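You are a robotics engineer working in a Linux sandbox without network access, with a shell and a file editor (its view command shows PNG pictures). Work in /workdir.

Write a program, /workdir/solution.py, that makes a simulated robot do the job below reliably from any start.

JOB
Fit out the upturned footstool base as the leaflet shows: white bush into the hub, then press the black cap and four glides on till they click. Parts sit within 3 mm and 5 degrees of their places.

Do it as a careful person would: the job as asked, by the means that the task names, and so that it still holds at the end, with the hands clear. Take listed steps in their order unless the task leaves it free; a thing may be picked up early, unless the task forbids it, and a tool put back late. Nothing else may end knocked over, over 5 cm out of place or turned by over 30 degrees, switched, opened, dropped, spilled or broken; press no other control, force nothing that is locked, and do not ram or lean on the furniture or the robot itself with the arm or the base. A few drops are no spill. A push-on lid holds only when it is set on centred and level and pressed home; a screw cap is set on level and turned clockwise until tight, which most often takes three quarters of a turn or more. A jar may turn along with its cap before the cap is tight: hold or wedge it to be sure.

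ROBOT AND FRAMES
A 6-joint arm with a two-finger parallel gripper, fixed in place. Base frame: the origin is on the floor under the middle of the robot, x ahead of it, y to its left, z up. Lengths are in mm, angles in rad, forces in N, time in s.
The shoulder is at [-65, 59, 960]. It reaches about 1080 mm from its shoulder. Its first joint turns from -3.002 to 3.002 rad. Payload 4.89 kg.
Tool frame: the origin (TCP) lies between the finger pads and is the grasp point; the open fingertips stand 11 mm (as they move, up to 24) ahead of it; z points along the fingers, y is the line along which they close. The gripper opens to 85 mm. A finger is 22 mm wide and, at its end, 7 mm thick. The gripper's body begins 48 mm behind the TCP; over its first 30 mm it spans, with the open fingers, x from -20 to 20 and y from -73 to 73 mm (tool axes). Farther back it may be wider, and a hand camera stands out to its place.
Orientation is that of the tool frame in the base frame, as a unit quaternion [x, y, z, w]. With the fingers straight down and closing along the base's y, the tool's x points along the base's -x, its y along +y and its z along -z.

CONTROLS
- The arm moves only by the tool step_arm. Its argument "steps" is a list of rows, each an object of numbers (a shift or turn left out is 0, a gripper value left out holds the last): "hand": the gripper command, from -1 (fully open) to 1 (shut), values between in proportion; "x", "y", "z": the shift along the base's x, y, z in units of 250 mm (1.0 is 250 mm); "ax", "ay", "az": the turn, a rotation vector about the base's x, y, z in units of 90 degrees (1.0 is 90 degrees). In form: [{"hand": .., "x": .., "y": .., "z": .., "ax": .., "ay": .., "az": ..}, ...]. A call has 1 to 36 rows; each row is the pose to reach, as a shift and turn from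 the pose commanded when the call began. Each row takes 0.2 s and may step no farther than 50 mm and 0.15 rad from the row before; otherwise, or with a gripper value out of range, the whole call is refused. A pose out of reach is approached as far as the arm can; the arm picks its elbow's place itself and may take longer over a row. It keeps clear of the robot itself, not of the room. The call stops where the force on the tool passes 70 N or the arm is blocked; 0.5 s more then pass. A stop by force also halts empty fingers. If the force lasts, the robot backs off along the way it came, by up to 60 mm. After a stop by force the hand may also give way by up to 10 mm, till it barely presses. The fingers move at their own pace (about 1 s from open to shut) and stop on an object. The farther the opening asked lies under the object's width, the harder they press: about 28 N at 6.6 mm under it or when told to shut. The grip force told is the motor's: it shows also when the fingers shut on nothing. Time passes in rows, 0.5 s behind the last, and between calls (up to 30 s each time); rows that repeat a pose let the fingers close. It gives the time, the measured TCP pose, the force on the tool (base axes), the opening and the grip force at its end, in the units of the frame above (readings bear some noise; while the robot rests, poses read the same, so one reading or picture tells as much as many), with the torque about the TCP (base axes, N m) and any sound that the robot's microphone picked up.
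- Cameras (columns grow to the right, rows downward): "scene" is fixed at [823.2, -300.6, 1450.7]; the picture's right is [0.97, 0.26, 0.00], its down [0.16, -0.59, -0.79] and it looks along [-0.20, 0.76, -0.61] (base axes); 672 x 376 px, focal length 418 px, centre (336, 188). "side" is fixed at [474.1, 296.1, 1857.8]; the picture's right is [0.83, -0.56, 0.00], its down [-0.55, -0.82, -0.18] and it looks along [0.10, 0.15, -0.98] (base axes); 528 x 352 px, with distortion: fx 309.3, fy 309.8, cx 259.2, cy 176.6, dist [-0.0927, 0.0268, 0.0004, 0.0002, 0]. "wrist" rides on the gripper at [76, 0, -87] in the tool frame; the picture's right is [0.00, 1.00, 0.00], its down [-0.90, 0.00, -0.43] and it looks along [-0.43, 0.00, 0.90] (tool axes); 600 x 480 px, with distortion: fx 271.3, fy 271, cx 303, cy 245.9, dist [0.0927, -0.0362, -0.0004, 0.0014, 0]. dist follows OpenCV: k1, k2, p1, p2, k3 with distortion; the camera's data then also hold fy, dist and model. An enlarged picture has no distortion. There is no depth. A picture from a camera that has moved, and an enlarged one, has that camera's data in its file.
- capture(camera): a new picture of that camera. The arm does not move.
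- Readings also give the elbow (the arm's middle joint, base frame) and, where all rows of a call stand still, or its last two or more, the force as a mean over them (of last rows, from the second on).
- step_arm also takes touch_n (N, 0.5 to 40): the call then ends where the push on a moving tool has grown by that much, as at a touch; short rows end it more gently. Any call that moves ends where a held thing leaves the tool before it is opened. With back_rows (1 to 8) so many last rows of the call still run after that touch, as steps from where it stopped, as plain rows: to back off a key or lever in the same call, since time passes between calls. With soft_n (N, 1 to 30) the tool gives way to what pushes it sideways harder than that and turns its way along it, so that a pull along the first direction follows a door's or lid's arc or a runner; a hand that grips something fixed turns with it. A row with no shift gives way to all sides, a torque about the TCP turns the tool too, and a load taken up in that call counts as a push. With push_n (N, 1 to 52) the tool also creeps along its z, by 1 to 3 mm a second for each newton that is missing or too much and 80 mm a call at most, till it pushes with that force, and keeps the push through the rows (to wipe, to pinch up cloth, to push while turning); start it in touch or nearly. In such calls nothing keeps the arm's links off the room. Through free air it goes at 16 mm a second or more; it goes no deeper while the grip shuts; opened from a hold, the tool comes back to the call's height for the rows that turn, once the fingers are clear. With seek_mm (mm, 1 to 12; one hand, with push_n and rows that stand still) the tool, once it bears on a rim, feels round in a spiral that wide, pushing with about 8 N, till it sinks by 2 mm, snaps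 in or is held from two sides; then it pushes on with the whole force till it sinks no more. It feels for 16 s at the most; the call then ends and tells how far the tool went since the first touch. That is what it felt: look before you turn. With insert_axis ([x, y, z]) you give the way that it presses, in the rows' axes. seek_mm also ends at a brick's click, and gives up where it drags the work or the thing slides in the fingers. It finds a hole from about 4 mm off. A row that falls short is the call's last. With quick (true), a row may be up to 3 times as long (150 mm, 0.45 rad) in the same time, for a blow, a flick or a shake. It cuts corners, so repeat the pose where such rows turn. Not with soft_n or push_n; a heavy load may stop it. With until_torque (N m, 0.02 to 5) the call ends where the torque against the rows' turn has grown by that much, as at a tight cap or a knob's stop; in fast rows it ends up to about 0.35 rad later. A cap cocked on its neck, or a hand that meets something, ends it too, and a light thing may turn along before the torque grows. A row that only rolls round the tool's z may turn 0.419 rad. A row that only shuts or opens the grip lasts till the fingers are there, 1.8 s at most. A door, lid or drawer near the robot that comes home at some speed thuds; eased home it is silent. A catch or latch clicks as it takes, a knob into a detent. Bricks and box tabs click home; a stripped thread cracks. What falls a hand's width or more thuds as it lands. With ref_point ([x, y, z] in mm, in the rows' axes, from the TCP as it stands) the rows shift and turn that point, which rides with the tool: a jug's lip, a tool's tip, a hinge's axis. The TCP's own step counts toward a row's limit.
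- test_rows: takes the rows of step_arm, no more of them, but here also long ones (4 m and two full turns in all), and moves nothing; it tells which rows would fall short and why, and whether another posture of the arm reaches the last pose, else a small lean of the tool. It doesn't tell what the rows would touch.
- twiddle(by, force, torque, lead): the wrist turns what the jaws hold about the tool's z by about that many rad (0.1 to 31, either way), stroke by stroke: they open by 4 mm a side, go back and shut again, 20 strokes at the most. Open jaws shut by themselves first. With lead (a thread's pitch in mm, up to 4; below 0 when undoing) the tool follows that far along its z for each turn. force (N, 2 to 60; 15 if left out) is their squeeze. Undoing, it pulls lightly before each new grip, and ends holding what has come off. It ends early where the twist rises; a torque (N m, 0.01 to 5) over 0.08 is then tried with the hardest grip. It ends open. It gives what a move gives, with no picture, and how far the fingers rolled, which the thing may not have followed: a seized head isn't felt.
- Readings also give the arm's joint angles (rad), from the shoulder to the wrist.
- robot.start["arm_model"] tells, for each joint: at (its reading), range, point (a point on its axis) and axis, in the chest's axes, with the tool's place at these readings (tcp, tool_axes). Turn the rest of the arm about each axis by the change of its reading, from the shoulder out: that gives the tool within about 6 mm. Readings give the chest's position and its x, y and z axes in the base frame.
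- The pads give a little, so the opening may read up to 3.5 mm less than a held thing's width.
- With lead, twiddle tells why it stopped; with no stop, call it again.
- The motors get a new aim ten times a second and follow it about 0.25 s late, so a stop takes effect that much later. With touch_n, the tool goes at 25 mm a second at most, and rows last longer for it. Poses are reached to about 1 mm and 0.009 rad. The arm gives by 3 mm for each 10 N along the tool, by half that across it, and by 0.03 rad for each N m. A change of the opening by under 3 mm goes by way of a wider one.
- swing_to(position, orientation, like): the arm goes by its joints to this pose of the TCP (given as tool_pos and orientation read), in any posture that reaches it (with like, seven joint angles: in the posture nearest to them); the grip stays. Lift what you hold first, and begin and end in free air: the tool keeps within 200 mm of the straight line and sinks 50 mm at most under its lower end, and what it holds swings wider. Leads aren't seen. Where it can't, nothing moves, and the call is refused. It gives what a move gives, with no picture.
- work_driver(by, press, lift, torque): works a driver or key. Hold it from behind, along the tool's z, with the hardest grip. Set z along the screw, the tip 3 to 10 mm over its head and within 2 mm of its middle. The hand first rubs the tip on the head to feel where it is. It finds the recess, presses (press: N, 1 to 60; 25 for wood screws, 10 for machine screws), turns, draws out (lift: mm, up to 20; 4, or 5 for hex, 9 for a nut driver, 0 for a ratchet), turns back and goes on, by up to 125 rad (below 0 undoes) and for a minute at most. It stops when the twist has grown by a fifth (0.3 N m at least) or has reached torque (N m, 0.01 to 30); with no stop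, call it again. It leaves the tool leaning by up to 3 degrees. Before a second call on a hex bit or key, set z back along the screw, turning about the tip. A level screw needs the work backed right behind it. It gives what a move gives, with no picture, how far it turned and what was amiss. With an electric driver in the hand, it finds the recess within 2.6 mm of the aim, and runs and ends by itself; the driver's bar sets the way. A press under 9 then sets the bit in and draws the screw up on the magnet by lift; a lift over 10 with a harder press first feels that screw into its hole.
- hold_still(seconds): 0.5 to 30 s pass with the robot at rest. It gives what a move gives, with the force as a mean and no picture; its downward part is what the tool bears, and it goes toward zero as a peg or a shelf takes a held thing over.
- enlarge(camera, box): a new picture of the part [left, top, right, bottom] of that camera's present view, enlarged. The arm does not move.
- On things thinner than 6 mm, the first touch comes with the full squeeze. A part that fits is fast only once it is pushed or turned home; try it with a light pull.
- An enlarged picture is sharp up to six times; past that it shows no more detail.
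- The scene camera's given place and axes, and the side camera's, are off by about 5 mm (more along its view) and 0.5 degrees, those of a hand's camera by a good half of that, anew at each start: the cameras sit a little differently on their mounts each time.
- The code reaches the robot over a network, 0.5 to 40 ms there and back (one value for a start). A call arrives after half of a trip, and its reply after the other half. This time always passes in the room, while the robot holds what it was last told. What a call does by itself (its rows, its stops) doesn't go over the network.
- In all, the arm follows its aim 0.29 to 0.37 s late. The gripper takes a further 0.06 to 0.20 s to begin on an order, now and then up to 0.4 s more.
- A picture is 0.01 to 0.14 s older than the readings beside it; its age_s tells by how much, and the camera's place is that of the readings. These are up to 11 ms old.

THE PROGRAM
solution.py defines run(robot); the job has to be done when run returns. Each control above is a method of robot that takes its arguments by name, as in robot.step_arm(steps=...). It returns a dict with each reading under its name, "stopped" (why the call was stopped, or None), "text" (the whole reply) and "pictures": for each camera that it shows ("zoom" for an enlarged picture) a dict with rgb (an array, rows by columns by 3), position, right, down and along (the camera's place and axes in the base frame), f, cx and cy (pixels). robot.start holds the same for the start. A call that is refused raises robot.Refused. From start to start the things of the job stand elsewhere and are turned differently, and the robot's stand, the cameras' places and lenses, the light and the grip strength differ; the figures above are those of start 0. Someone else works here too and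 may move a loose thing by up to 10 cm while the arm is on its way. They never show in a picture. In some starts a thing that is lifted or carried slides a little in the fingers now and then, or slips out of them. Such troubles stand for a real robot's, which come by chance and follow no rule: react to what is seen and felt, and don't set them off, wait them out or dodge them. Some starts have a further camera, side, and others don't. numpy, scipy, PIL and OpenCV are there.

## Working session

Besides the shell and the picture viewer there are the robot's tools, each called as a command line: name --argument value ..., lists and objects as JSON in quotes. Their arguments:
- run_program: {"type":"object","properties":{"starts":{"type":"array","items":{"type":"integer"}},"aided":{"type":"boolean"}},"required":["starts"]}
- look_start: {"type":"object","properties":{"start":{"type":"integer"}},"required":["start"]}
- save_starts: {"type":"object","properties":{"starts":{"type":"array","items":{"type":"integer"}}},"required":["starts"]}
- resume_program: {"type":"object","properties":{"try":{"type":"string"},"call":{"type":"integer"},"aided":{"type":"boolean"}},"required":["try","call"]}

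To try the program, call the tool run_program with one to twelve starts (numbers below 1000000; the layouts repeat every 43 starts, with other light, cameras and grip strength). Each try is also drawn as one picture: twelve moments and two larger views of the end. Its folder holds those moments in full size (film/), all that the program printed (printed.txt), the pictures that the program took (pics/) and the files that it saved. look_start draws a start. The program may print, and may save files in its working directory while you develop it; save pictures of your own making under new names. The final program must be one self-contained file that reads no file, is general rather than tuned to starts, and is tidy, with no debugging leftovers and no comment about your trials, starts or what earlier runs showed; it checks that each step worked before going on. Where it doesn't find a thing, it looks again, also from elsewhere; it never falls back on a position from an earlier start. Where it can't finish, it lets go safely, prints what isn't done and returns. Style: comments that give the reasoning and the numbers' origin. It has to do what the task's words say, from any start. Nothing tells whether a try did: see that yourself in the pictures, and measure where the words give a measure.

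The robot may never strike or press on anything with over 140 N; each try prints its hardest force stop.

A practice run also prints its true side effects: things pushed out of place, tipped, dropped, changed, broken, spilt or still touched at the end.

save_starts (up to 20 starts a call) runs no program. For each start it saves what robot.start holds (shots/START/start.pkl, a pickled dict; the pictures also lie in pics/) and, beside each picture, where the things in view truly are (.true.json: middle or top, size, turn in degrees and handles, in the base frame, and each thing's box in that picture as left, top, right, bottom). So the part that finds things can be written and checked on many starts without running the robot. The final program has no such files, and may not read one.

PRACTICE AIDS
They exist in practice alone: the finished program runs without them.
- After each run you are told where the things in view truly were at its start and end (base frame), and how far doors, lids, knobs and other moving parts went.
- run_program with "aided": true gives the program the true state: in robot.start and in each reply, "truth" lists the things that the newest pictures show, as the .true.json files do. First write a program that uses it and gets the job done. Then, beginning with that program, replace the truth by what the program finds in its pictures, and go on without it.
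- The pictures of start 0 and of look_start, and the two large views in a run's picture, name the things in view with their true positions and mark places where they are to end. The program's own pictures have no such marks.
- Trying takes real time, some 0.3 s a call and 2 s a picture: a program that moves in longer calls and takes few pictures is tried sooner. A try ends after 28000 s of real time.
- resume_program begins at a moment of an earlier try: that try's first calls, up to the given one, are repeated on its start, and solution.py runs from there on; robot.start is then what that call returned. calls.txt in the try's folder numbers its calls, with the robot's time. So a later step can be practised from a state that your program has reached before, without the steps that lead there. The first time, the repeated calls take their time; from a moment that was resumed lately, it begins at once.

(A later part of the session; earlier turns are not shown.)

```bash
cd /workdir; cat dev/p4*.py dev/p5*.py dev/p6*.py
```

```text
# ----------------------------------------------------------------------------------------------------- the job's things

# A kind of part. Its axis points up when it is fitted, and heights count from its centre.
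#   count: how many the job has            band: the heights between which the fingers hold it
#   home: its centre's height over its seat when it is fitted      entry: the same when it first meets the seat
#   rests: the tilts in degrees at which it lies still (upside down aside), each with the greatest tilt from which
#          it falls back there when let go, some way short of where its centre of mass would pass over the edge
Kind = namedtuple("Kind", "name shape count band home entry rests")

BUSH = Kind("white bush",
            Shape([(10.35, -11.2, CRISP), (11.1, -12, CRISP), (13.3, -12, CRISP), (14.05, -11.2, CRISP),
                   (14.05, 3.1, CRISP), (19.3, 3.1, CRISP), (20, 4.1, CRISP), (20, 11.1, CRISP), (19.25, 12, CRISP),
                   (11.1, 12, CRISP), (10.35, 11.1, CRISP)]),
            count=1, band=(4.0, 11.0), home=-3.1, entry=28.0, rests=((0, 20), (69, 100)))
CAP = Kind("black cap",
           Shape([(0, 1, ROUND), (10.2, 1, ROUND), (10.2, -6.2, ROUND), (11, -7, CRISP), (15.4, -7, ROUND),
                  (15.95, -6.4, ROUND), (15.95, 5, ROUND), (15.4, 6.3, SHADED), (14, 7, ROUND), (0, 7, ROUND)]),
           count=1, band=(-6.4, 5.0), home=15.7, entry=23.0, rests=((0, 35), (90, 100)))
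GLIDE = Kind("glide",
             Shape([(0, -11, ROUND), (4.7, -11, SHADED), (6, -9.3, ROUND), (6, 0.2, ROUND), (12.45, 0.2, CRISP),
                    (12.4, 8.8, ROUND), (12.15, 9.95, SHADED), (11.4, 10.7, ROUND), (10.3, 11, ROUND), (0, 11, ROUND)]),
             count=4, band=(0.2, 9.2), home=-0.2, entry=11.0, rests=((0, 0), (57, 62), (95, 107)))
KINDS = (BUSH, CAP, GLIDE)

Part = namedtuple("Part", "kind centre axis")

# The seats, with heights from their top faces. The hub has its steel post in the middle.
SOCKET = Shape([(0, -13.2, ROUND), (12.5, -13.2, ROUND), (12.5, -0.9, CRISP), (11.7, 0, CRISP), (7.25, 0, CRISP),
                (6.5, -0.9, CRISP), (6.5, -12, ROUND), (0, -12, ROUND)], spacing=1.0)
POST = [(10, 14.4, ROUND), (8, 16.1, CRISP), (0, 16.1, ROUND)]
HUB_WALL = [(0, -18.5, ROUND), (26, -18.5, ROUND), (26, -1, CRISP), (25, 0, CRISP)]
HUB = Shape(HUB_WALL + [(15.35, 0, CRISP), (14.5, -0.9, ROUND), (14.5, -16, ROUND), (10, -16, ROUND)] + POST)
BUSHED_HUB = Shape(HUB_WALL + [(19.3, 0, ROUND), (20, 1, CRISP), (20, 8, CRISP), (19.25, 8.9, CRISP), (11.1, 8.9, CRISP),
                               (10, 7.6, ROUND)] + POST)

# The base and the board under it; heights from the board's top.
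RING_RADIUS, TUBE_RADIUS, RING_HEIGHT = 137.1, 9.0, 83.6
SOCKET_HEIGHT, HUB_HEIGHT = 96.5, 74.3
SPOKE_RADIUS, SPOKE_CURVE = 8.0, np.polynomial.Polynomial.fit([25, 75, 125], [26, 35, 67], 2)      # height by radius
PLATE_HALF, PLATE_THICKNESS = 85.0, 5.0
BOARD_HALF, BOARD_THICKNESS = np.array([310.0, 170.0]), 11.0
STRIP_AT, STRIP_HALF = np.array([230.0, -50.0]), np.array([15.0, 43.0, 16.0])       # the two wooden strips
LEAFLET_WIDTH, BENCH_HALF = 420.0, 590.0


def chroma(rgb):
    """Log colour ratios: (green against red and blue, red against blue)."""
    r, g, b = np.moveaxis(np.log(np.asarray(rgb) + 10.0), -1, 0)
    return np.stack([g - (r + b) / 2, r - b], axis=-1)


# ------------------------------------------------------------------------------------------------------- the workplace

USUAL_BENCH_HEIGHT = 750.0      # a first guess only; the calibration measures the height


def largest_patch(mask):
    labels, count = ndimage.label(mask)
    return labels == 1 + np.argmax(np.bincount(labels.ravel(), minlength=2)[1:]) if count else mask


def green_points(view, centre, half, step):
    """The points of a level plane that show the board's green mat."""
    grid = plane_grid(centre, half, step)
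    green = chroma(view.colours(grid))[..., 0] - np.median(chroma(view.smooth[::4, ::4])[..., 0])
    mask = ndimage.binary_opening((green > 0.09) & view.shows(grid), iterations=2)
    # The ring and the spokes cut the mat into pieces, which lie close together.
    return grid[mask & largest_patch(ndimage.binary_dilation(mask, iterations=int(25 / step)))]


def tube_outline(points, tangents, radius, camera):
    across = unit(np.cross(points - camera, tangents))
    return np.concatenate([points + radius * across, points - radius * across]), np.concatenate([across, across])


def box_distance(offsets, half):
    """Signed distance to a box. Given (radius, height) as offsets, it is that to a cylinder."""
    beyond = [np.abs(offset) - size for offset, size in zip(offsets, half)]
    return np.sqrt(sum(np.maximum(b, 0) ** 2 for b in beyond)) + np.minimum(np.maximum.reduce(beyond), 0)


def part_distance(points, part):
    """Signed distance to the cylinder around a part."""
    offset = points - part.centre
    height = offset @ part.axis
    radius = np.sqrt(np.maximum(np.sum(offset ** 2, axis=-1) - height ** 2, 0))
    return box_distance([radius, height], [part.kind.shape.radius, part.kind.shape.high])


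class Base(namedtuple("Base", "centre yaw")):
    """The footstool base: the middle of its plate's underside, and the azimuth of its first socket.

    Its seats are numbered: 0 to 3 are the sockets and 4 is the hub.
    """

    def seat(self, k):
        if k == 4:
            return self.centre + UP * HUB_HEIGHT
        return self.centre + UP * SOCKET_HEIGHT + RING_RADIUS * heading(self.yaw + k * np.pi / 2)

    def balls(self):
        """The ring, the spokes, the sockets and the hub as balls (x, y, z, radius)."""
        balls = [(*RING_RADIUS * heading(a) + RING_HEIGHT * UP, TUBE_RADIUS) for a in np.arange(240) * np.pi / 120]
        balls += [(0, 0, z, HUB.radius) for z in np.arange(30, HUB_HEIGHT - 5, 6)]
        for outward in map(heading, self.yaw + np.arange(4) * np.pi / 2):
            balls += [(*r * outward + SPOKE_CURVE(r) * UP, SPOKE_RADIUS) for r in np.arange(28, 130, 3)]
            balls += [(*RING_RADIUS * outward + z * UP, SOCKET.radius) for z in np.arange(75, SOCKET_HEIGHT, 5)]
        return np.array(balls) + [*self.centre, 0]

    def distance(self, points):
        """Signed distance to the base, with the parts' room on it left free."""
        x, y, z = np.moveaxis((points - self.centre) @ turn(UP * self.yaw), -1, 0)
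        along, across = np.maximum(np.abs(x), np.abs(y)), np.minimum(np.abs(x), np.abs(y))     # the nearest spoke
        radius, on_spoke = np.hypot(x, y), np.clip(along, 25, 125)
        spoke = np.sqrt((along - on_spoke) ** 2 + across ** 2 + (0.8 * (z - SPOKE_CURVE(on_spoke))) ** 2)
        return np.minimum.reduce([
            box_distance([(along + across) / np.sqrt(2), z], [PLATE_HALF, PLATE_THICKNESS]),
            box_distance([radius, z], [HUB.radius, HUB_HEIGHT]), box_distance([radius, z], [10, HUB_HEIGHT + HUB.high]),
            box_distance([np.hypot(along - RING_RADIUS, across), z - SOCKET_HEIGHT + 16], [SOCKET.radius, 16]),
            np.hypot(radius - RING_RADIUS, z - RING_HEIGHT) - TUBE_RADIUS, spoke - SPOKE_RADIUS])


def find_base(view, near, reach):
    """The base, roughly: its place by the ring's outline and its turn by the spokes'. None if it is not in view."""
    step = 1.5
    grid = plane_grid(near + UP * RING_HEIGHT, RING_RADIUS + reach + 20, step)
    field = edge_field(view, grid, step)
    outward = np.array([heading(a) for a in np.arange(120) * np.pi / 60])
    ring = tube_outline(near + UP * RING_HEIGHT + RING_RADIUS * outward, np.cross(UP, outward), TUBE_RADIUS, view.position)
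    agreement, shift = best_shift(field, grid, step, view.position, *ring, reach)
    if agreement < 0.25 * len(ring[0]):
        return None
    radii = np.arange(35.0, 120.0, 4.0)[:, None]

    def spoke_agreement(azimuth):
        spoke = tube_outline(near + shift + radii * heading(azimuth) + SPOKE_CURVE(radii) * UP,
                             heading(azimuth) + SPOKE_CURVE.deriv()(radii) * UP, SPOKE_RADIUS, view.position)
        return best_shift(field, grid, step, view.position, *spoke, 0)[0]

    by_degree = np.array([spoke_agreement(a) for a in np.radians(np.arange(360))]).reshape(4, 90).sum(axis=0)
    return Base(near + shift, np.radians(np.argmax(by_degree)))


class Site:
    """What is known of the workplace, and how far any point is from it."""

    def __init__(self, view, near, robot_root):
        """Reads the board's place, the bench's colour and the leaflet's place off a view from high above."""
        mat = green_points(view, near, 480, 2.0)
        if len(mat) < 5000:
            raise Setback("the green board is not in view")
        (x, y), sides, angle = cv2.minAreaRect(mat[:, :2].astype(np.float32))
        if np.abs(np.sort(sides)[::-1] - 2 * BOARD_HALF).max() > 40:
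            raise Setback("the green board is not wholly in view")
        back = heading(np.radians(angle) + (np.pi / 2 if sides[0] > sides[1] else 0))
        self.origin = np.array([x, y, near[2]])
        back *= np.sign(back @ (self.origin - robot_root))
        self.axes = np.array([np.cross(back, UP), back, UP])      # to the right, to the back, up
        self.bench = near[2] - BOARD_THICKNESS
        beside = np.array([self.at(u, v) for u in (-420, -380, -340, 340, 380, 420) for v in range(-150, 150, 10)])
        colours = view.colours(beside[view.shows(beside)])
        self.grey, self.brightness = np.median(chroma(colours), axis=0), np.median(colours)
        self.leaflet = self._find_leaflet(view)
        self.base = None
        self.loose = []           # the parts that lie about
        self.filled = []          # (kind, seat) for each part that is on the base

    @property
    def fitted(self):
        return [Part(kind, self.base.seat(k) + UP * kind.home, UP) for kind, k in self.filled]

    def at(self, u, v, height=0.0):
        return self.origin + np.array([u, v, height]) @ self.axes

    def local(self, points):
        return np.moveaxis((points - self.origin) @ self.axes.T, -1, 0)

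    def _find_leaflet(self, view):
        """The leaflet's foot line v = a + b u, and the span of u that it may cover: (a, b, left, right)."""
        u, v = np.meshgrid(np.arange(-500.0, 500.0, 4.0), np.arange(BOARD_HALF[1] + 4, 330.0, 2.0))
        grid = self.origin + np.stack([u, v, 0 * u - BOARD_THICKNESS], axis=-1) @ self.axes
        seen = view.shows(grid)
        paper = largest_patch(ndimage.binary_closing(seen & (view.colours(grid)[..., 0] > 1.12 * self.brightness)))
        first = paper.argmax(axis=0)
        columns = np.flatnonzero(paper.any(axis=0) & seen[np.maximum(first - 3, 0), np.arange(len(first))])
        if len(columns) < 30:
            return BOARD_HALF[1] + 10, 0.0, -400.0, 400.0          # keep off all the ground behind the board
        u, v = u[0, columns], v[first[columns], 0]
        slopes = np.linspace(-0.35, 0.35, 71)
        feet = np.array([np.percentile(v - slope * u, 5) for slope in slopes])
        on_line = np.abs(v - slopes[:, None] * u - feet[:, None]) < 4
        best = np.argmax(on_line.sum(axis=1))
        ends = u[on_line[best]]
        # Where an end is hidden, the sheet may reach as far as its full width allows.
        return feet[best], slopes[best], min(ends[0], ends[-1] - LEAFLET_WIDTH), max(ends[-1], ends[0] + LEAFLET_WIDTH)

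    def leaflet_distance(self, points):
        """Signed distance to the wedge behind the leaflet's face. It is 300 mm tall and leans back by 24 degrees."""
        u, v, z = self.local(points)
        foot, slope, left, right = self.leaflet
        before = (foot + slope * u - v) / np.hypot(1, slope) * np.cos(0.42) + (z + BOARD_THICKNESS) * np.sin(0.42)
        return np.maximum.reduce([before, left - 25 - u, u - right - 25, z - 275]) - 5

    def ground_distance(self, points):
        """Signed distance to what a part can rest on: the bench, the board, its strips and the base."""
        u, v, z = self.local(points)
        return np.minimum.reduce([
            z + BOARD_THICKNESS, box_distance([u, v, z + BOARD_THICKNESS], [*BOARD_HALF, BOARD_THICKNESS]),
            box_distance([np.abs(u) - STRIP_AT[0], v - STRIP_AT[1], z], STRIP_HALF), self.base.distance(points)])

    def distance(self, points, without=None):
        """Signed distance to everything but the part given as without. A wall and a shelf flank the bench."""
        distances = [self.ground_distance(points), self.leaflet_distance(points), BENCH_HALF - np.abs(self.local(points)[0])]
        distances += [part_distance(points, part) for part in self.loose + self.fitted if part is not without]
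        return np.minimum.reduce(distances)

    def base_can_go(self, place):
        """Whether the base can go straight to a place without coming near a part, a strip or the leaflet."""
        strips = [self.at(side * STRIP_AT[0] + u * STRIP_HALF[0], STRIP_AT[1] + v * STRIP_HALF[1], PLATE_THICKNESS)
                  for side, u, v in product((-1, 1), (-1, 1), np.linspace(-1, 1, 9))]
        things = np.concatenate([strips] + [part.kind.shape.rim_points(part.centre, part.axis) for part in self.loose])
        shifts = np.linspace(0, 1, 15)[:, None, None] * (place - self.base.centre)
        gaps = self.base.distance(things - shifts)
        balls = self.base._replace(centre=place).balls()
        return np.all(gaps >= np.minimum(6, gaps[0] - 1)) and np.min(self.leaflet_distance(balls[:, :3]) - balls[:, 3]) > 10

    def on_plate(self, part):
        """Whether a part lies on the base's plate, and would go along with the base."""
        x, y, _ = np.abs((part.centre - self.base.centre) @ turn(UP * self.base.yaw))
        return (x + y) / np.sqrt(2) < PLATE_HALF - 3

    def gap(self, part):
        """How far a part in this pose would float over the ground, or sink into it if negative."""
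        return self.ground_distance(part.kind.shape.rim_points(part.centre, part.axis)).min()


# ------------------------------------------------------------------------------------------------------ getting about

# Balls (x, y, z, radius) in the tool frame around the camera, the box opposite it and the gripper's body.
HOUSINGS = np.array([(85, 0, -98, 32), (-58, 0, -110, 36), (0, 0, -115, 45), (0, 0, -160, 45), (0, 0, -205, 45)], float)


@lru_cache(maxsize=None)
def hand_balls(opening):
    """The hand as balls in the tool frame: those of the housings, and points all over the fingers and the palm."""
    points = []
    for (low, high), spacing in zip(finger_boxes(opening), (6, 9, 12, 18) * 2):
        ticks = [np.linspace(a, b, int(np.ceil((b - a) / spacing)) + 1) for a, b in zip(low, high)]
        points.append(np.stack(np.meshgrid(*ticks), axis=-1).reshape(-1, 3))
    points = np.concatenate(points)
    return np.concatenate([np.column_stack([points, np.zeros(len(points))]), HOUSINGS])


@lru_cache(maxsize=None)
def hand_corners(opening):
    """A few of those balls, the ones that stand out most."""
    corners = [(x, y, z, 0) for box in finger_boxes(opening) for x in box[:, 0] for y in box[:, 1] for z in box[:, 2]]
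    return np.concatenate([corners, HOUSINGS])


class Pilot:
    """Takes the tool from pose to pose without touching what the site holds."""

    def __init__(self, arm, site):
        self.arm, self.site = arm, site
        self.held = None              # the part in the fingers, with its pose in the tool frame

    def clearances(self, poses, opening, without=None, held=None):
        """For each pose, the least distance from the hand, the wrist and a held part to anything."""
        balls = hand_balls(round(opening))
        if held is not None:
            balls = np.concatenate([balls, np.pad(held.kind.shape.rim_points(held.centre, held.axis), ((0, 0), (0, 1)))])
        placed = np.array([np.concatenate([np.column_stack([p + balls[:, :3] @ R.T, balls[:, 3]]),
                                           self.arm.link_balls(p, R)]) for p, R in poses], np.float32)
        return np.min(self.site.distance(placed[..., :3], without) - placed[..., 3], axis=1)

    def _raised(self, p, R, height):
        """The pose lifted to a height, and drawn in toward the robot as far as the arm's reach asks."""
        p = np.array([p[0], p[1], max(p[2], height)])
        roll = self.arm.roll(p, R)
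        while self.arm.slack(p, R) < 15 and np.hypot(*(p - self.arm.root)[:2]) > 400:
            p = p - 5 * unit((p - self.arm.root) * [1, 1, 0])
        return p, self.arm.rolled(p, R[:, 2], roll)

    def _routes(self, p, R):
        """Lists of waypoints, the shortest first: straight, then up, over and down."""
        p0, R0 = self.arm.aim_p, self.arm.aim_R
        yield [(p, R)]
        if self.held is not None:
            # A part is carried low for as long as there is room, and only lifted beside the base.
            outward = (p0 - self.site.base.centre) * [1, 1, 0]
            for radius in (RING_RADIUS + 70, RING_RADIUS + 100):
                beside = p0 + unit(outward) * min(0, radius - np.linalg.norm(outward)), R0
                for height in self.site.origin[2] + np.array([160, 185]):
                    yield [beside, self._raised(*beside, height), self._raised(p, R, height), (p, R)]
        for back_out, back_in in ((0, 0), (60, 0), (0, 60), (60, 60), (130, 130)):
            first, last = (p0 - back_out * R0[:, 2], R0), (p - back_in * R[:, 2], R)
            for height in self.site.origin[2] + np.array([90, 160, 210, 270, 350]):
                yield [first, self._raised(*first, height), self._raised(*last, height), last, (p, R)]

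    def _margin(self, route, opening):
        """How far a route stays beyond the clearance asked: 1 mm at its ends, growing to 15 mm away from them."""
        poses = [(self.arm.aim_p, self.arm.aim_R)]
        for p, R in route:
            poses += self.arm.line(p, R, start=poses[-1], shift=12)
        if any(self.arm.slack(p, R) < 3 for p, R in poses[1:]):
            return -np.inf
        steps = [np.linalg.norm(b[0] - a[0]) + 60 * np.linalg.norm(b[1] - a[1]) for a, b in zip(poses, poses[1:])]
        way = np.concatenate([[0], np.cumsum(steps)])
        clearances = self.clearances(poses, opening, held=self.held)
        asked = np.minimum(15, 1 + 0.1 * np.minimum(way, way[-1] - way))
        # From a start in touch with something, it is enough not to come any closer.
        asked = np.where(way < 40, np.minimum(asked, clearances[0] - 0.5), asked)
        return np.min(np.where(clearances < np.minimum(asked, 1), -np.inf, clearances - asked))

    def route(self, p, R, opening=None):
        """The first clear route to a pose, or else the least tight one. None if all of them touch something."""
        best, best_margin = None, -np.inf
        for route in self._routes(p, R):
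            margin = self._margin(route, self.arm.width if opening is None else opening)
            if margin > best_margin:
                best, best_margin = route, margin
            if margin >= 0:
                break
        return best

    def travel(self, p, R, route=None):
        route = route or self.route(p, R)
        if route is None:
            raise Setback("there is no clear way for the arm")
        for p, R in route:         # a call for each leg, so that no corner is cut
            there = np.linalg.norm(p - self.arm.aim_p) < 0.01 and np.linalg.norm(R - self.arm.aim_R) < 1e-4
            if not there and not self.arm.move(p, R):
                raise Setback(f"the arm was stopped on its way ({self.arm.reply['stopped']})")

    def sight_room(self, point, camera):
        """How far the base and the leaflet stay from the line of sight to a point."""
        ray = point + np.arange(30.0, 200.0, 5.0)[:, None] * unit(camera - point)
        return min(self.site.base.distance(ray).min(), self.site.leaflet_distance(ray).min())

    def viewpoint(self, point, camera):
        """A pose that puts the camera at a place, with the point in the part of the picture that the hand leaves free."""
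        options = []
        for pointing in [-UP] + [-leaning(tilt, azimuth) for tilt in (0.2, 0.4, 0.6) for azimuth in np.arange(8) * np.pi / 4]:
            for azimuth in np.arange(16) * np.pi / 8:
                R = attitude(heading(azimuth), pointing)
                right, down, along = CAMERA_AXES @ ((point - camera) @ R)
                if abs(right) < 0.55 * along and -0.55 * along < down < 0.08 * along:
                    p = camera - R @ CAMERA_AT
                    if self.arm.reaches(p, R):
                        roll_change = abs(self.arm.roll(p, R) - self.arm.roll(self.arm.aim_p, self.arm.aim_R))
                        options.append((3 * angle_between(pointing, -UP) + 0.5 * roll_change + abs(right) / along, p, R))
        for _, p, R in sorted(options, key=lambda option: option[0])[:40]:
            if self.clearances([(p, R)], FULL_OPENING, held=self.held)[0] > 20:
                return p, R
        return None


def overhead(arm, point, height, camera_side, lean=0.0):
    """The pose at a height over a point and aimed at it, leaning outward by lean or by as much as the reach asks."""
    outward = unit((point - arm.root) * [1, 1, 0])
    for tilt in np.arange(lean, 0.8, 0.04):
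        pointing = outward * np.sin(tilt) - UP * np.cos(tilt)
        p, R = point - height * pointing, attitude(camera_side, pointing)
        if arm.reaches(p, R):
            return p, R
    raise Trouble("the work is out of reach")


# --------------------------------------------------------------------------------------------------------- calibration

def sightings(views, base, reach):
    """Where the views show the seats: (view, seat, pixel) for each one whose outline is found."""
    found = []
    for view in views:
        for k in range(5):
            shape = HUB if k == 4 else SOCKET
            if view.shows(shape.rim_points(base.seat(k), UP)).mean() > 0.85:
                fit = sight(view, shape, base.seat(k), reach)
                if fit.share > 0.45:
                    found.append((view, k, view.project(fit.centre)))
    return found


def calibrate(views, base):
    """Solves for the camera's mounting error and the base's pose together, from views with the hand turned about."""
    state = np.array([0, 0, 0, 0, 0, 0, *base.centre, base.yaw])

    def residuals(state):
        errors = [state[:3] / 30, state[3:6] * 10]            # the mounting error is known to be small
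        for view, k, pixel in seen:
            view.remount(state[:6])
            seat = Base(state[6:9], state[9]).seat(k)
            errors.append((view.project(seat) - pixel) / view.pixels_per_mm(seat))
        return np.concatenate(errors)

    for reach in (16, 3):
        seen = sightings(views, Base(state[6:9], state[9]), reach)
        if len(seen) < 10:
            return None
        state = optimize.least_squares(residuals, state, loss="soft_l1", f_scale=0.3,
                                       x_scale=[1, 1, 1, 0.003, 0.003, 0.003, 1, 1, 1, 0.01]).x
        errors = residuals(state)
    dbg('calib', len(seen), state[:3], np.degrees(state[3:6]), state[6:9], np.degrees(state[9]), np.percentile(np.abs(errors), 80), np.abs(errors).max())  #D
    return (state[:6], Base(state[6:9], state[9])) if np.percentile(np.abs(errors), 80) < 0.6 else None
```

```bash
cd /workdir; cat dev/p7*.py dev/p8*.py
```

```text
# --------------------------------------------------------------------------------------------------- finding the parts

# Axes all round, about 17 degrees apart.
ALL_AXES = np.array([leaning(tilt, azimuth) for tilt in np.linspace(0, np.pi, 12)
                     for azimuth in np.linspace(0, 2 * np.pi, max(1, round(22 * np.sin(tilt))), endpoint=False)])


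def scan(view, shape, axes, near, reach, count, normal=UP):
    """Slides the outline for each axis around a point. Returns the best few poses (centre, axis) that differ."""
    step = 0.7
    grid = plane_grid(near, shape.radius * 2 + reach + 2, step, normal)
    field = edge_field(view, grid, step)
    scored = []
    for axis in axes:
        points, normals = shape.outline(near, axis, view.position, SHADED)
        agreement, shift = best_shift(field, grid, step, view.position, points, normals, reach)
        if agreement > 0.22 * len(points):
            scored.append((agreement - 0.2 * len(points), near + shift, axis))
    chosen = []
    for _, centre, axis in sorted(scored, key=lambda entry: -entry[0]):
        if len(chosen) < count and all(angle_between(axis, other) > 0.35 for _, other in chosen):
            chosen.append((centre, axis))
    return chosen


def untinted(rgb, grey):
    """Whether colours are the bench's grey or the bush's warm white, not the mat's green, brown or wood."""
    green, red = np.moveaxis(chroma(rgb) - grey, -1, 0)
    return (green < 0.08) & (green > -0.07 + 0.4 * np.maximum(red, 0)) & (np.abs(red) < 0.25)


def round_spots(view, centre, half, grey):
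    """The points of a level square that have an untinted patch with edges all around it: (roundness, point)."""
    grid = plane_grid(centre, half + 24, 1.0)
    field = edge_field(view, grid, 1.0)
    # Whichever way a part lies, most of its outline runs round its centre, 9 to 21 mm out. A straight edge
    # touches such a ring on one side only, so the four sides are scored apart and the best one is left out.
    offset = plane_grid(np.zeros(3), 24, 1.0)[1:, 1:]
    distance, bearing = np.linalg.norm(offset, axis=-1), np.arctan2(offset[..., 1], offset[..., 0])
    roundness = np.zeros(field.shape)
    for radius in (11.5, 15.5, 19.0):
        sides = []
        for side in np.arange(4) * np.pi / 2:
            arc = np.exp(-0.5 * ((distance - radius) / 2.0) ** 2) * (np.cos(bearing - side) > np.sqrt(0.5))
            sides.append(cv2.filter2D(field.real, -1, arc * np.cos(2 * bearing) / arc.sum())
                         + cv2.filter2D(field.imag, -1, arc * np.sin(2 * bearing) / arc.sum()))
        roundness = np.maximum(roundness, np.sort(sides, axis=0)[:3].mean(axis=0))
    roundness *= ndimage.uniform_filter(untinted(view.colours(grid), grey).astype(float), 25) > 0.3
    peaks = (roundness == ndimage.maximum_filter(roundness, 25)) & (roundness > 0.1)
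    peaks &= np.abs(grid - centre).max(axis=-1) <= half
    dbg('spots', view.no, *[(np.round(g[:2]).tolist(), round(float(r), 2)) for g, r in zip(grid[peaks], roundness[peaks])])  #D
    return list(zip(roundness[peaks], grid[peaks]))


def looks_like(kind, colours, site):
    """Whether the colours of a part's faces suit a kind. Even lit, the cap has under 0.6 of the bench's brightness."""
    dark, bright = np.percentile(colours.mean(axis=-1), [30, 80]) / site.brightness
    return untinted(colours, site.grey).mean() > 0.5 and (dark < 0.62 if kind is CAP else bright > 0.5)


def guesses(view, near, site):
    """The poses in which a part would explain one view of a spot, the best first: (fit, kind)."""
    found = []
    for kind in KINDS:
        for centre, axis in scan(view, kind.shape, ALL_AXES, near, 14, 6):
            faces = kind.shape.surface(centre, axis, view.position)
            faces = faces[view.shows(faces)]
            if len(faces) > 8 and looks_like(kind, view.colours(faces), site):
                frame = frame_about(unit(centre - view.position))
                found.append((fit_shape([view], kind.shape, centre, axis, (3, 3, 3, 0.2, 0.2, 0.2), frame), kind))
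    return sorted(found, key=lambda entry: -entry[0].merit)


def crossing(views, points):
    """The point nearest to the lines of sight from the views through their points."""
    across = [np.eye(3) - np.outer(*[unit(point - view.position)] * 2) for view, point in zip(views, points)]
    return np.linalg.solve(sum(across), sum(a @ point for a, point in zip(across, points)))


def recognise(views, guessed, site):
    """The part that explains all views best and rests on something, from the guesses for each: (fit, kind) or None."""
    found = []

    def consider(kind, centre, axis):
        joint = fit_shape(views, kind.shape, centre, axis)
        if abs(site.gap(Part(kind, joint.centre, joint.axis))) < 4:
            found.append((joint, kind))

    def likelihood(entry):
        fit, kind = entry
        at_rest = np.abs(np.degrees(angle_between(fit.axis, UP)) - [180, *(rest for rest, _ in kind.rests)]).min() < 4
        return fit.merit + 0.05 * fit.count * at_rest

    for k, (view, entries) in enumerate(zip(views, guessed)):
        other = views[k - 1]
        for fit, kind in [entry for entry in entries if entry[0].share > 0.35][:6]:
            for centre, _ in scan(other, kind.shape, [fit.axis], fit.centre, 20, 1):
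                consider(kind, crossing([view, other], [fit.centre, centre]), fit.axis)
    if found:
        # A fit can settle some degrees beside the truth, so the tilts at which the part can rest are tried as well.
        fit, kind = max(found, key=likelihood)
        for tilt in np.radians([180, *(rest for rest, _ in kind.rests)]):
            if abs(tilt - angle_between(fit.axis, UP)) < 0.5:
                consider(kind, fit.centre, leaning(tilt, np.arctan2(fit.axis[1], fit.axis[0])))
    return max(found, key=likelihood, default=None)


class Scout:
    """Looks for the loose parts with the wrist camera and enters them in the site."""

    def __init__(self, eye, pilot):
        self.eye, self.pilot, self.site = eye, pilot, pilot.site

    def missing(self):
        known = [part.kind for part in self.site.loose + self.site.fitted]
        return [kind for kind in KINDS if sum(other is kind for other in known) < kind.count]

    def _look(self, point, cameras, span):
        """A picture of a point from the first of the camera places that can be reached."""
        for camera in cameras:
            pose = self.pilot.viewpoint(point, camera)
            route = pose and self.pilot.route(*pose)
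            if route:
                self.pilot.travel(*pose, route)
                view = self.eye.close(point, span)
                view.screen(self.site.base.balls())
                return view
        return None

    def inspect(self, near):
        """The part at a spot, measured in close pictures from two sides, or more if in doubt. None if there is none."""
        places = np.array([near + 240 * leaning(tilt, azimuth) for tilt in (0.55, 0.25) for azimuth in np.arange(10) * np.pi / 5])
        room = np.array([self.pilot.sight_room(near, place) for place in places])
        places = places[room >= min(15, np.sort(room)[-7])]
        order = np.argsort(np.linalg.norm(places - self.pilot.arm.p - self.pilot.arm.R @ CAMERA_AT, axis=1))
        views, guessed, fit = [], [], None
        for enough in (None, 0.68, 0.62, 0.55):          # with each further view, less of the outline will do
            view = self._look(near, places[order], 90)
            if view is None:
                break
            views.append(view)
            guessed.append(guesses(view, near, self.site))
            dbg(' insp', near, view.no, *[(k.name[-5:], round(float(f.share), 2), int(f.merit), int(np.degrees(angle_between(f.axis, UP)))) for f, k in guessed[-1][:3]])  #D
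            if enough is None:
                if not any(guess.share > 0.45 for guess, _ in guessed[0]):
                    return None
                near = guessed[0][0][0].centre
            else:
                fit, kind = recognise(views, guessed, self.site) or (None, None)
                dbg('   both', *([] if fit is None else (kind.name, fit.centre, np.degrees(angle_between(fit.axis, UP)), fit.share, fit.merit, dtruth(view, fit))))  #D
                if fit is None or not 0.45 < fit.share < enough:
                    break
                near = fit.centre
            apart = np.min([angle_between(places - near, view.position - near) for view in views], axis=0)
            order = [k for k in np.argsort(np.abs(apart - 0.9)) if apart[k] > 0.3]
        if fit is None or fit.share < 0.55:
            return None
        # A part that is so nearly upright or upside down rests on its flat face.
        part = Part(kind, fit.centre, UP * np.sign(fit.axis[2]) if abs(fit.axis[2]) > np.cos(0.15) else fit.axis)
        return part._replace(centre=part.centre - UP * np.clip(self.site.gap(part), -1.5, 1.5))

    def examine(self, spot):
        """Enters the part at a spot, if there is one that is not known yet. Returns whether there was."""
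        part = self.inspect(spot)
        if part is None or any(np.linalg.norm(part.centre - other.centre) < 12 for other in self.site.loose):
            return False
        if part.kind not in self.missing():
            # There cannot be more parts than the job has, so one of those known has been moved. It will be found again.
            self.site.loose = [other for other in self.site.loose if other.kind is not part.kind]
        self.site.loose.append(part)
        return True

    def _accounted_for(self, spot, camera):
        """Whether a spot is off the bench, or what shows there is a known part or the leaflet."""
        u, v, _ = self.site.local(spot)
        sight_line = unit(camera - spot)
        return (v < -215 or abs(u) > BENCH_HALF
                or any(np.linalg.norm(np.cross(part.centre - spot, sight_line)) < 18 for part in self.site.loose + self.site.fitted)
                or self.site.leaflet_distance(spot + np.arange(0, 300, 10.0)[:, None] * sight_line).min() < -3)

    def search(self, near):
        """Goes over the bench tile by tile, from near outward and then again from other sides, till none is missing."""
        site = self.site
        tiles = [site.at(u, v, 8) for u in (-540, -360, -180, 0, 180, 360, 540) for v in (-100, 90, 280)]
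        tiles.sort(key=lambda tile: np.linalg.norm(tile - near))
        inner = [tile for tile in tiles if abs(site.local(tile)[0]) < 400 and site.local(tile)[1] < 200]
        outer = [tile for tile in tiles if not any(tile is other for other in inner)]
        for slant in ((0, -0.1), (0, -0.55), (0.5, -0.2), (-0.5, -0.2)):
            for group in (inner, outer):
                faint, empty = [], []
                for tile in group:
                    inward = unit((self.pilot.arm.root - tile) * [1, 1, 0])
                    cameras = [tile + 360 * unit(np.array([*slant, 1]) @ site.axes + k * inward) for k in (0, 0.25, 0.5, 0.8)]
                    view = self._look(tile, cameras, 290) if self.missing() else None
                    for roundness, spot in round_spots(view, tile, 125, site.grey) if view else ():
                        faint.append((roundness, spot, view.position))
                    # Parts are seldom less round than 0.27 and stains seldom more; fainter spots wait for the last tile.
                    faint.sort(key=lambda entry: entry[0])
                    while self.missing() and faint and (faint[-1][0] > 0.27 or tile is group[-1]) and len(empty) < 12:
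                        _, spot, camera = faint.pop()
                        if not self._accounted_for(spot, camera) and all(np.linalg.norm(spot - e) > 10 for e in empty):
                            if not self.examine(spot):
                                empty.append(spot)


# ---------------------------------------------------------------------------------------------- choosing grips and places

STAND_OFF = 55.0                # from this far back the camera has the grasp point in the middle of its picture
STEEPEST = np.radians(53)       # beyond this lean the wrist comes down on the bench
EASY_LEAN = np.radians(31)      # up to this lean the camera has a good view of a seat, from either side
LETTING_GO = 10.0               # how much wider than a part the fingers open to let go of it
LAST_RESORT = 20.0              # the cost of moving a part without bringing it nearer to upright: over any other
POINTINGS = [-UP] + [-leaning(tilt, azimuth) for tilt in np.linspace(0.15, 0.9, 6) for azimuth in np.arange(12) * np.pi / 6]

Grip = namedtuple("Grip", "p R opening held")
Placing = namedtuple("Placing", "cost centre R seat")      # centre: where the part's is to go; seat: None on the ground


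def in_world(held, p, R):
    return Part(held.kind, p + R @ held.centre, R @ held.axis)


def in_tool(part, p, R):
    return Part(part.kind, (part.centre - p) @ R, part.axis @ R)


def span(held):
    """How wide a held part is along the line on which the fingers close."""
    along_line = held.axis[[0, 2, 1]]
    return held.kind.shape.drop(along_line) + held.kind.shape.drop(-along_line)


def righted(R, held, tilt=0.0):
    """The attitude nearest to R in which a held part has the given tilt."""
    axis = R @ held.axis
    return turn(unit(np.cross(axis, UP)) * (angle_between(axis, UP) - tilt)) @ R


def all_round(held, tilt=0.0):
    """The attitudes that give a held part a tilt with the least lean of the hand, in steps of 15 degrees."""
    R = righted(attitude(heading(0)), held, tilt)
    return [turn(UP * yaw) @ R for yaw in np.arange(24) * np.pi / 12]


def hand_drop(R, opening):
    """How far the hand reaches below the TCP."""
    balls = hand_balls(round(opening))
    return np.max(balls[:, 3] - balls[:, :3] @ R[2])


def lean_cost(lean):
    return 0.4 * lean + 3 * max(0, lean - np.radians(35))


def pad_contacts(kind, pitch):
    """The ways in which the pads can hold a part whose axis is pitched from the hand's: (cost, part in the tool frame).

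    A round part touches each pad along a line, and most of that line should lie on the pad.
    """
    axis = np.array([np.sin(pitch), 0, -np.cos(pitch)])
    middle, length = np.mean(kind.band), np.ptp(kind.band)
    tip = fingertip(2 * kind.shape.radius)
    contacts = []
    for x in (0, -3, 3, -5.5, 5.5, -7.5, 7.5):
        for short in np.linspace(0, length / 2, 5):
            contact = np.array([x, 0, tip - length / 2 - 2 + short])
            line = contact + np.linspace(-0.5, 0.5, 21)[:, None] * length * axis
            covered = np.mean((np.abs(line[:, 0]) < PAD_HALF_WIDTH - 0.5) & (line[:, 2] < tip - 0.5))
            if covered > 0.6:
                contacts.append((0.03 * abs(x) + 0.07 * short + 1.5 * (1 - covered), Part(kind, contact - middle * axis, axis)))
    return contacts


def ways_down(held):
    """The ways to set a held part down on level ground: (cost, its tilt, its centre's height when it is let go)."""
    shape, width, pitch = held.kind.shape, span(held), angle_between(held.axis, -UP)

    def room_below(tilt):
        """The part's height when it touches the ground, and how far over that the fingers make it stay."""
        R = righted(attitude(heading(0)), held, tilt)
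        resting = shape.drop(R @ held.axis)
        return resting, max(0, max(hand_drop(R, w) for w in (width, width + LETTING_GO)) + (R @ held.centre)[2] + 2 - resting)

    ways = [(LAST_RESORT, pitch, sum(room_below(pitch)))]          # hand upright, however the part then lies
    for rest, greatest in np.radians(held.kind.rests) if abs(held.axis[1]) < 0.1 else ():
        tilt = np.clip(pitch - EASY_LEAN, rest, greatest)
        resting, fall = room_below(tilt)
        # The part may fall its last few millimetres, unless it has to balance on its stem.
        if abs(pitch - tilt) < STEEPEST and fall < (5 if greatest else 0.5):
            # Each grip that is still to come counts: one from a slant, two from flat on the side.
            ways.append(((3 if rest > 1.5 else 1.5) + lean_cost(abs(pitch - tilt)) + 0.1 * fall, tilt, resting + fall))
    return sorted(ways)


def square_grips(part):
    """Grips that close squarely across a part's axis: (cost, attitude, held part)."""
    level = frame_about(part.axis) if abs(part.axis[2]) > 0.999 else attitude(UP, part.axis)
    for pitch in np.radians(np.arange(-172.5, 180.1, 7.5)):          # about the line along which the fingers close
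        attitudes = [level @ turn(UP * spin) @ turn([0, np.pi + pitch, 0]) for spin in np.arange(48) * np.pi / 24]
        attitudes = [R for R in attitudes if -R[2, 2] > np.cos(STEEPEST)]
        for cost, held in pad_contacts(part.kind, pitch) if attitudes else ():
            cost += 0.8 * abs(pitch) if abs(pitch) < EASY_LEAN else ways_down(held)[0][0]
            yield from ((cost, R, held) for R in attitudes)


def skew_grips(part):
    """Grips that close on a part any way round, good only for fetching it out of a corner: (cost, attitude, held part)."""
    rims = part.kind.shape.rim_points(np.zeros(3), part.axis, every=1)
    for R in (attitude(heading(yaw), pointing) for pointing in POINTINGS for yaw in np.arange(24) * np.pi / 12):
        local = rims @ R
        low, high = local[:, 1].min(), local[:, 1].max()
        touches = np.array([local[local[:, 1] < low + 1].mean(axis=0), local[local[:, 1] > high - 1].mean(axis=0)])
        # Both touches have to lie on the pads, and the more nearly opposite they are, the less the part will turn.
        skew = angle_between(touches[1] - touches[0], [0, 1, 0])
        middle = np.array([touches[:, 0].mean(), (low + high) / 2, touches[:, 2].max()])
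        for x in (0, -4, 4, -7, 7):
            for depth in (8, 5, 2.5) if abs(x) + np.ptp(touches[:, 0]) / 2 < PAD_HALF_WIDTH - 1.5 else ():
                held = Part(part.kind, [x, 0, fingertip(high - low) - depth] - middle, part.axis @ R)
                yield LAST_RESORT + 1.5 * skew + 0.04 * abs(x) + 0.08 * (8 - depth), R, held


class Planner:
    """Chooses among the possible poses by a cost, in which one more regrip counts 1.5."""

    def __init__(self, pilot, least_room):
        self.pilot, self.arm, self.site = pilot, pilot.arm, pilot.site
        self.least_room = least_room          # poses are reached to about 1 mm

    def _cost(self, p, R, shut, opened, without=None, enough=5.0):
        """How awkward it is to work in a pose and to back out along the fingers. Infinite if it cannot be done."""
        way = [(p - back * R[:, 2], R) for back in (0, 15, 35, STAND_OFF + 10)]
        if not all(self.arm.reaches(*pose) for pose in (way[0], way[-1], (p + 35 * UP, R))):
            return np.inf
        room = self.pilot.clearances(way[:1], shut, without)[0]
        if room >= self.least_room:
            room = min(room, self.pilot.clearances(way, opened, without).min())
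        if room < self.least_room:
            return np.inf
        roll, roll_now = self.arm.roll(p, R), self.arm.roll(self.arm.aim_p, self.arm.aim_R)
        return (0.1 * max(0, enough - room) + 0.01 * max(0, 35 - self.arm.slack(p, R))
                + 0.03 * abs(roll - roll_now) + 0.5 * max(0, abs(roll) - 2.5))

    def seating(self, held, source, seats, enough=0.0):
        """The best way to bring a held part from source into one of the seats, or the first that costs less than enough."""
        kind, width, best = held.kind, span(held), None
        if angle_between(held.axis, -UP) > EASY_LEAN + 0.1 or abs(held.axis[1]) > 0.1:
            return None
        way = {k: np.linalg.norm(self.site.base.seat(k) - source) / 200 for k in seats}
        for k in sorted(seats, key=way.get):
            detour = way[k] - min(way.values())
            for R in all_round(held) if best is None or detour < best.cost else ():
                # The fingers may meet the base before the part is home; 4 mm in, it stays put by itself.
                for short in np.arange(0, kind.entry - kind.home - 3.9, 1.5)[:7]:
                    centre = self.site.base.seat(k) + UP * (kind.home + short)
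                    cost = detour + 0.03 * short + self._cost(centre - R @ held.centre, R, width, width + LETTING_GO, enough=2)
                    if np.isfinite(cost) or not self.arm.reaches(centre - R @ held.centre, R):
                        break
                if np.isfinite(cost) and (best is None or cost < best.cost):
                    best = Placing(cost, centre, R, k)
                    if cost < enough:
                        return best
        return best

    def pressing(self, kind, k, opening):
        """The pose in which the fingertips rest on a fitted part: flat, or by an edge if the reach asks for a lean."""
        options = []
        for pitch in (0, -0.15, 0.15, -0.3, 0.3, -0.45, 0.45):
            tip = np.array([-np.sign(pitch) * PAD_HALF_WIDTH, 0, fingertip(opening)])
            top = self.site.base.seat(k) + UP * (kind.home + kind.shape.high)
            for R in all_round(Part(kind, tip, np.array([np.sin(pitch), 0, -np.cos(pitch)]))):
                options.append((2 * abs(pitch) + self._cost(top + 8 * UP - R @ tip, R, opening, opening), R, tip))
            if min(option[0] for option in options) < 0.3:
                break
        cost, R, tip = min(options, key=lambda option: option[0])
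        if not np.isfinite(cost):
            raise Trouble(f"the hand cannot get at the {kind.name} to press it")
        return R, tip

    def free_spots(self, without):
        """Level, open places on the board or beside it, away from the bench's front edge: the roomiest first."""
        site, spots = self.site, []
        ring = np.array([radius * heading(a) for radius in (0, 20, 40) for a in np.arange(12) * np.pi / 6])
        for u in np.arange(-440, 441, 20):
            for v in np.arange(-110, 131, 20):
                spot = site.at(u, v, 0 if abs(u) < BOARD_HALF[0] else -BOARD_THICKNESS)
                level = abs(abs(u) - BOARD_HALF[0]) > 45 and site.distance(spot + ring + 12 * UP, without).min() > 11.5
                if level:
                    room = min(site.base.distance(spot + 60 * UP), site.leaflet_distance(spot + 60 * UP), 130)
                    reach = np.linalg.norm(spot - self.arm.root)
                    spots.append(((130 - room) / 200 + 0.3 * (abs(u) > BOARD_HALF[0]) + max(0, reach - 750) / 400
                                  + np.linalg.norm(spot - self.arm.p) / 1500, spot))
        chosen = []
        for cost, spot in sorted(spots, key=lambda entry: entry[0]):
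            if all(np.linalg.norm(spot - other) > 50 for _, other in chosen):
                chosen.append((cost, spot))
        return chosen[:10]

    def _can_regrip(self, part, without):
        """Whether the hand could come at a part from the side of its head."""
        tilt = angle_between(part.axis, UP)
        pointing = -leaning(min(tilt, np.radians(38)), np.arctan2(part.axis[1], part.axis[0]))
        width = 2 * part.kind.shape.radius + 14
        return tilt < 0.6 or any(np.isfinite(self._cost(part.centre - 28 * pointing, attitude(side, pointing), width, width, without))
                                 for side in (UP, -UP))

    def putting_down(self, held, spots, without=None):
        """The best way to set a held part down nearer to upright, where it can be gripped anew."""
        width, best = span(held), None
        for way_cost, tilt, height in ways_down(held):
            for spot_cost, spot in spots:
                for R in all_round(held, tilt) if best is None or way_cost + spot_cost < best.cost - 0.2 else ():
                    part = Part(held.kind, spot + height * UP, R @ held.axis)
                    cost = way_cost + spot_cost + self._cost(part.centre - R @ held.centre, R, width, width + LETTING_GO, without, 2)
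                    if cost < (best.cost if best else np.inf) and self._can_regrip(part, without):
                        best = Placing(cost, part.centre, R, None)
        return best

    def _ranked(self, part, grips, tried):
        """The grips that leave room for the fingertips and the housings, the cheapest first. It spares most full checks."""
        ranked = sorted(((cost + lean_cost(np.arccos(min(1, -R[2, 2]))) + 1.5 * abs(R[2, 1])
                          + sum(np.linalg.norm(R - other) < 0.7 for other in tried), R, held) for cost, R, held in grips),
                        key=lambda grip: grip[0])
        for first in range(0, len(ranked), 200):
            batch = ranked[first:first + 200]
            balls = np.array([hand_corners(round(span(held))) - [*held.centre, 0] for _, _, held in batch])
            points = part.centre + np.einsum("gij,gbj->gbi", [R for _, R, _ in batch], balls[..., :3])
            room = np.min(self.site.distance(points, part) - balls[..., 3], axis=1)
            yield from (grip for grip, free in zip(batch, room) if free >= self.least_room)

    def _comes_out(self, part, R):
        """Whether a part can follow the fingers back without catching on anything."""
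        rims = part.kind.shape.rim_points(part.centre, part.axis)
        gaps = self.site.distance(rims - np.array([0, 8, 16, 32, 48])[:, None, None] * R[:, 2], part).min(axis=1)
        return gaps[1:].min() > min(gaps[0], 0) - 1

    def grip(self, part, grips, seats, tried, limit):
        """The best of some grips on a loose part from which it can be seated or set down. None if all cost over limit."""
        best, best_cost, spots = None, limit, None
        onward = {}           # for each pose in the hand, what the step after the grip adds to the cost
        for cost, R, held in self._ranked(part, grips, tried):
            if cost > best_cost - 0.1:
                break
            p, width = part.centre - R @ held.centre, span(held)
            for extra, opening in ((0, width + 16), (0.3, width + 8)):
                total = cost + extra + self._cost(p, R, width, opening, part, enough=3.5)
                if np.isfinite(total):
                    break
            if total >= best_cost or not self._comes_out(part, R):
                continue
            if id(held) not in onward:
                direct = angle_between(held.axis, -UP) < EASY_LEAN and cost < LAST_RESORT
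                if direct and self.seating(held, part.centre, seats, enough=np.inf):
                    onward[id(held)] = 0.0
                else:
                    spots = spots or self.free_spots(part)
                    placing = self.putting_down(held, spots, part)
                    counted = spots[0][0] + ways_down(held)[0][0] if placing and not direct else 0
                    onward[id(held)] = placing.cost - counted if placing else np.inf
            if total + onward[id(held)] < best_cost and self.pilot.route(p - STAND_OFF * R[:, 2], R, opening):
                best, best_cost = Grip(p, R, opening, held), total + onward[id(held)]
        return best
```

```bash
cd /workdir; cat dev/dbg.py dev/ev.sh dev/x_drop.py dev/ed.py dev/lib.py; ls runs
```

```text
import pickle as _pk, time as _tm
_LOG=[]
_F=open('dbg.txt','w')
def dbg(*a):
    _F.write(' '.join(str(np.round(x,2).tolist()) if isinstance(x,(np.ndarray,float,np.floating)) else str(x) for x in a)+'\n'); _F.flush()
_ov=Eye._view
def _nv(self,reply,key):
    v=_ov(self,reply,key); p=dict(reply['pictures'][key]); p['rgb']=cv2.imencode('.png',p['rgb'])[1]
    _pk.dump(dict(pic=p,tcp=self.arm.p,opening=self.arm.width,mount=self.mount.copy(),truth=reply.get('truth')),open('v%03d.pkl'%len(_LOG),'wb'))
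    v.no=len(_LOG); v.truth=reply.get("truth"); _LOG.append(0); return v
Eye._view=_nv
def dtruth(view,fit):
    T=[t for t in getattr(view,'truth',None) or [] if 'footstool' not in t['name']]
    if not T: return ''
    t=min(T,key=lambda t:np.linalg.norm(fit.centre-t['centre']))
    return 'TRUE %s d=%s tilt %s'%(t['name'][-5:],np.round(fit.centre-t['centre'],1).tolist(),t['tilt'])
def dsite(site): _pk.dump(dict(site.__dict__,base=tuple(site.base)),open('site.pkl','wb'))
_M=open('moves.txt','w'); _os=Arm._step
def _ns(self,poses,**o):
    a0,p0=self.aim_p.copy(),self.p.copy(); r=_os(self,poses,**o)
    _M.write(repr((len(poses),list(o),r,np.round(poses[-1][0]-a0,2).tolist(),np.round(p0-a0,2).tolist(),np.round(self.p-poses[-1][0],2).tolist(),round(self.opening),self.reply['time_s']))+'\n'); _M.flush(); return r
Arm._step=_ns
#!/bin/bash
# ev.sh prefix : events
for d in /workdir/runs/$1*; do echo "== $(basename $d)"; grep -E '^(DROP|SETB|ROOM|TIP|base ag| carried| lift)' $d/dbg.txt | grep -v -E 'test' | uniq -c | sed 's/^ *1 //' | cut -c1-${W:-120} | head -${N:-22}; done


import random as _r
_DROPS=int(__import__('os').environ.get('N',4))
_st=dict(n=0,left=None,job=None)
_step0=Arm._step
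def _dropper(self,poses,**o):
    job=_st['job']
    if job and job.pilot and job.pilot.held is not None and self.holding and _st['n']<_DROPS and not o:
        if _st['left'] is None: _st['left']=_r.uniform(0,_RANGE)
        p=self.aim_p
        for i,(q,R) in enumerate(poses):
            _st['left']-=np.linalg.norm(q-p); p=q
            if _st['left']<0:
                _st['left']=None; _st['n']+=1; kind=job.pilot.held.kind; keep=self.opening; w=self.width
                rows=[]; k=max(i-2,0); poses=poses[:i+2]
                for j,(q,R) in enumerate(poses):
                    sh=(q-self.aim_p)/250; sp=Rotation.from_matrix(R@self.aim_R.T).as_rotvec()/(np.pi/2)
                    rows.append(dict(zip(("hand","x","y","z","ax","ay","az"),map(float,[1-2*(keep if j<k else w+14)/85,*sh,*sp]))))
                self._read(self.robot.step_arm(steps=rows)); self.aim_p,self.aim_R=poses[-1]
                self.robot.hold_still(seconds=3); _step0(self,[poses[-1]]*2)
                self.reply['stopped']='dropped for the test'
                T=[t for t in self.robot.capture(camera='scene').get('truth',[]) if kind.name.split()[-1] in t['name']]
                known=[x.centre for x in job.site.loose+job.site.fitted]
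                T=[t for t in T if all(np.linalg.norm(c-t['centre'])>8 for c in known)]
                S=job.site; L=lambda x:np.round((np.array(x)-S.base.centre)@S.axes.T).astype(int).tolist()
                dbg('DROP',kind.name,'from',L(self.p),'to',[(L(t['centre']),t['tilt']) for t in T])
                return False
    return _step0(self,poses,**o)
_RANGE=600
Arm._step=_dropper
_ji=Job.__init__
def _nji(self,robot): _ji(self,robot); _st['job']=self
Job.__init__=_nji
_print=print
def print(*a):
    dbg('PRINT',*a)
    if not str(a[0]).startswith(('Trying','The glide has','The white','The black')): _print(*a)
def sub(f,a,b):
    s=open('/workdir/dev/'+f).read(); assert s.count(a)==1,(f,a,s.count(a)); open('/workdir/dev/'+f,'w').write(s.replace(a,b))
def between(f,a,b,new):
    s=open('/workdir/dev/'+f).read(); i=s.index(a); j=s.index(b,i) if b else len(s); open('/workdir/dev/'+f,'w').write(s[:i]+new+s[j:])
import sys,glob,pickle,os
os.environ.setdefault('OMP_NUM_THREADS','1'); os.environ.setdefault('OPENBLAS_NUM_THREADS','1')
sys.path.insert(0,'/workdir')
from mont import mont
for f in sorted(glob.glob('/workdir/dev/p[0-9]_*.py')): exec(compile(open(f).read(),f,'exec'))
np.set_printoptions(suppress=True,precision=2,linewidth=170)
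def loadv(run,i):
    d=pickle.load(open(f'/workdir/runs/{run}/v{i:03d}.pkl','rb')); p=dict(d['pic']); p['rgb']=cv2.imdecode(p['rgb'],1)
    v=View(p,d['tcp'],d['opening'],d['mount']); v.truth=d['truth']; return v
def start(i): return pickle.load(open(f'/workdir/shots/{i}/start.pkl','rb'))
def draw(v,shape,c,a,size=None,col=(0,255,255),w=300):
    P,N=shape.outline(c,a,v.position); P=P[v.shows(P)]; size=size or shape.radius*3.4
    m=v.project(c); h=v.pixels_per_mm(c)*size/2; k=w/(2*h)
    M=np.array([[k,0,w/2-k*m[0]],[0,k,w/2-k*m[1]]]); im=cv2.warpAffine(v.rgb,M,(w,w),flags=cv2.INTER_CUBIC)
    for u in (v.project(P)-m)*k+w/2: cv2.circle(im,(int(u[0]*16),int(u[1]*16)),12,col,-1,cv2.LINE_AA,4)
    return im
def dbg(*a): print(*[np.round(x,2) if isinstance(x,(np.ndarray,float)) else x for x in a])
004_start0
005_start0
005_start1
005_start17
005_start28
005_start8
005_start9
006_start0
007_start0
008_start1
008_start13
008_start16
008_start20
008_start28
008_start33
008_start37
008_start42
008_start6
008_start8
009_start1
009_start28
009_start9
010_start13
010_start28
010_start42
010_start6
010_start8
011_start37
011_start42
011_start6
012_start0
013_start0
014_start0
014_start1
014_start28
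015_start13
015_start16
015_start17
015_start20
015_start33
015_start37
015_start42
015_start6
015_start8
015_start9
016_start33
017_start17
018_start45
018_start46
019_start11
019_start2
019_start3
019_start4
019_start5
019_start7
020_start4
021_start12
021_start14
021_start18
021_start4
021_start5
021_start7
023_start3
024_start12
024_start18
024_start19
024_start7
025_start18
025_start21
025_start23
```

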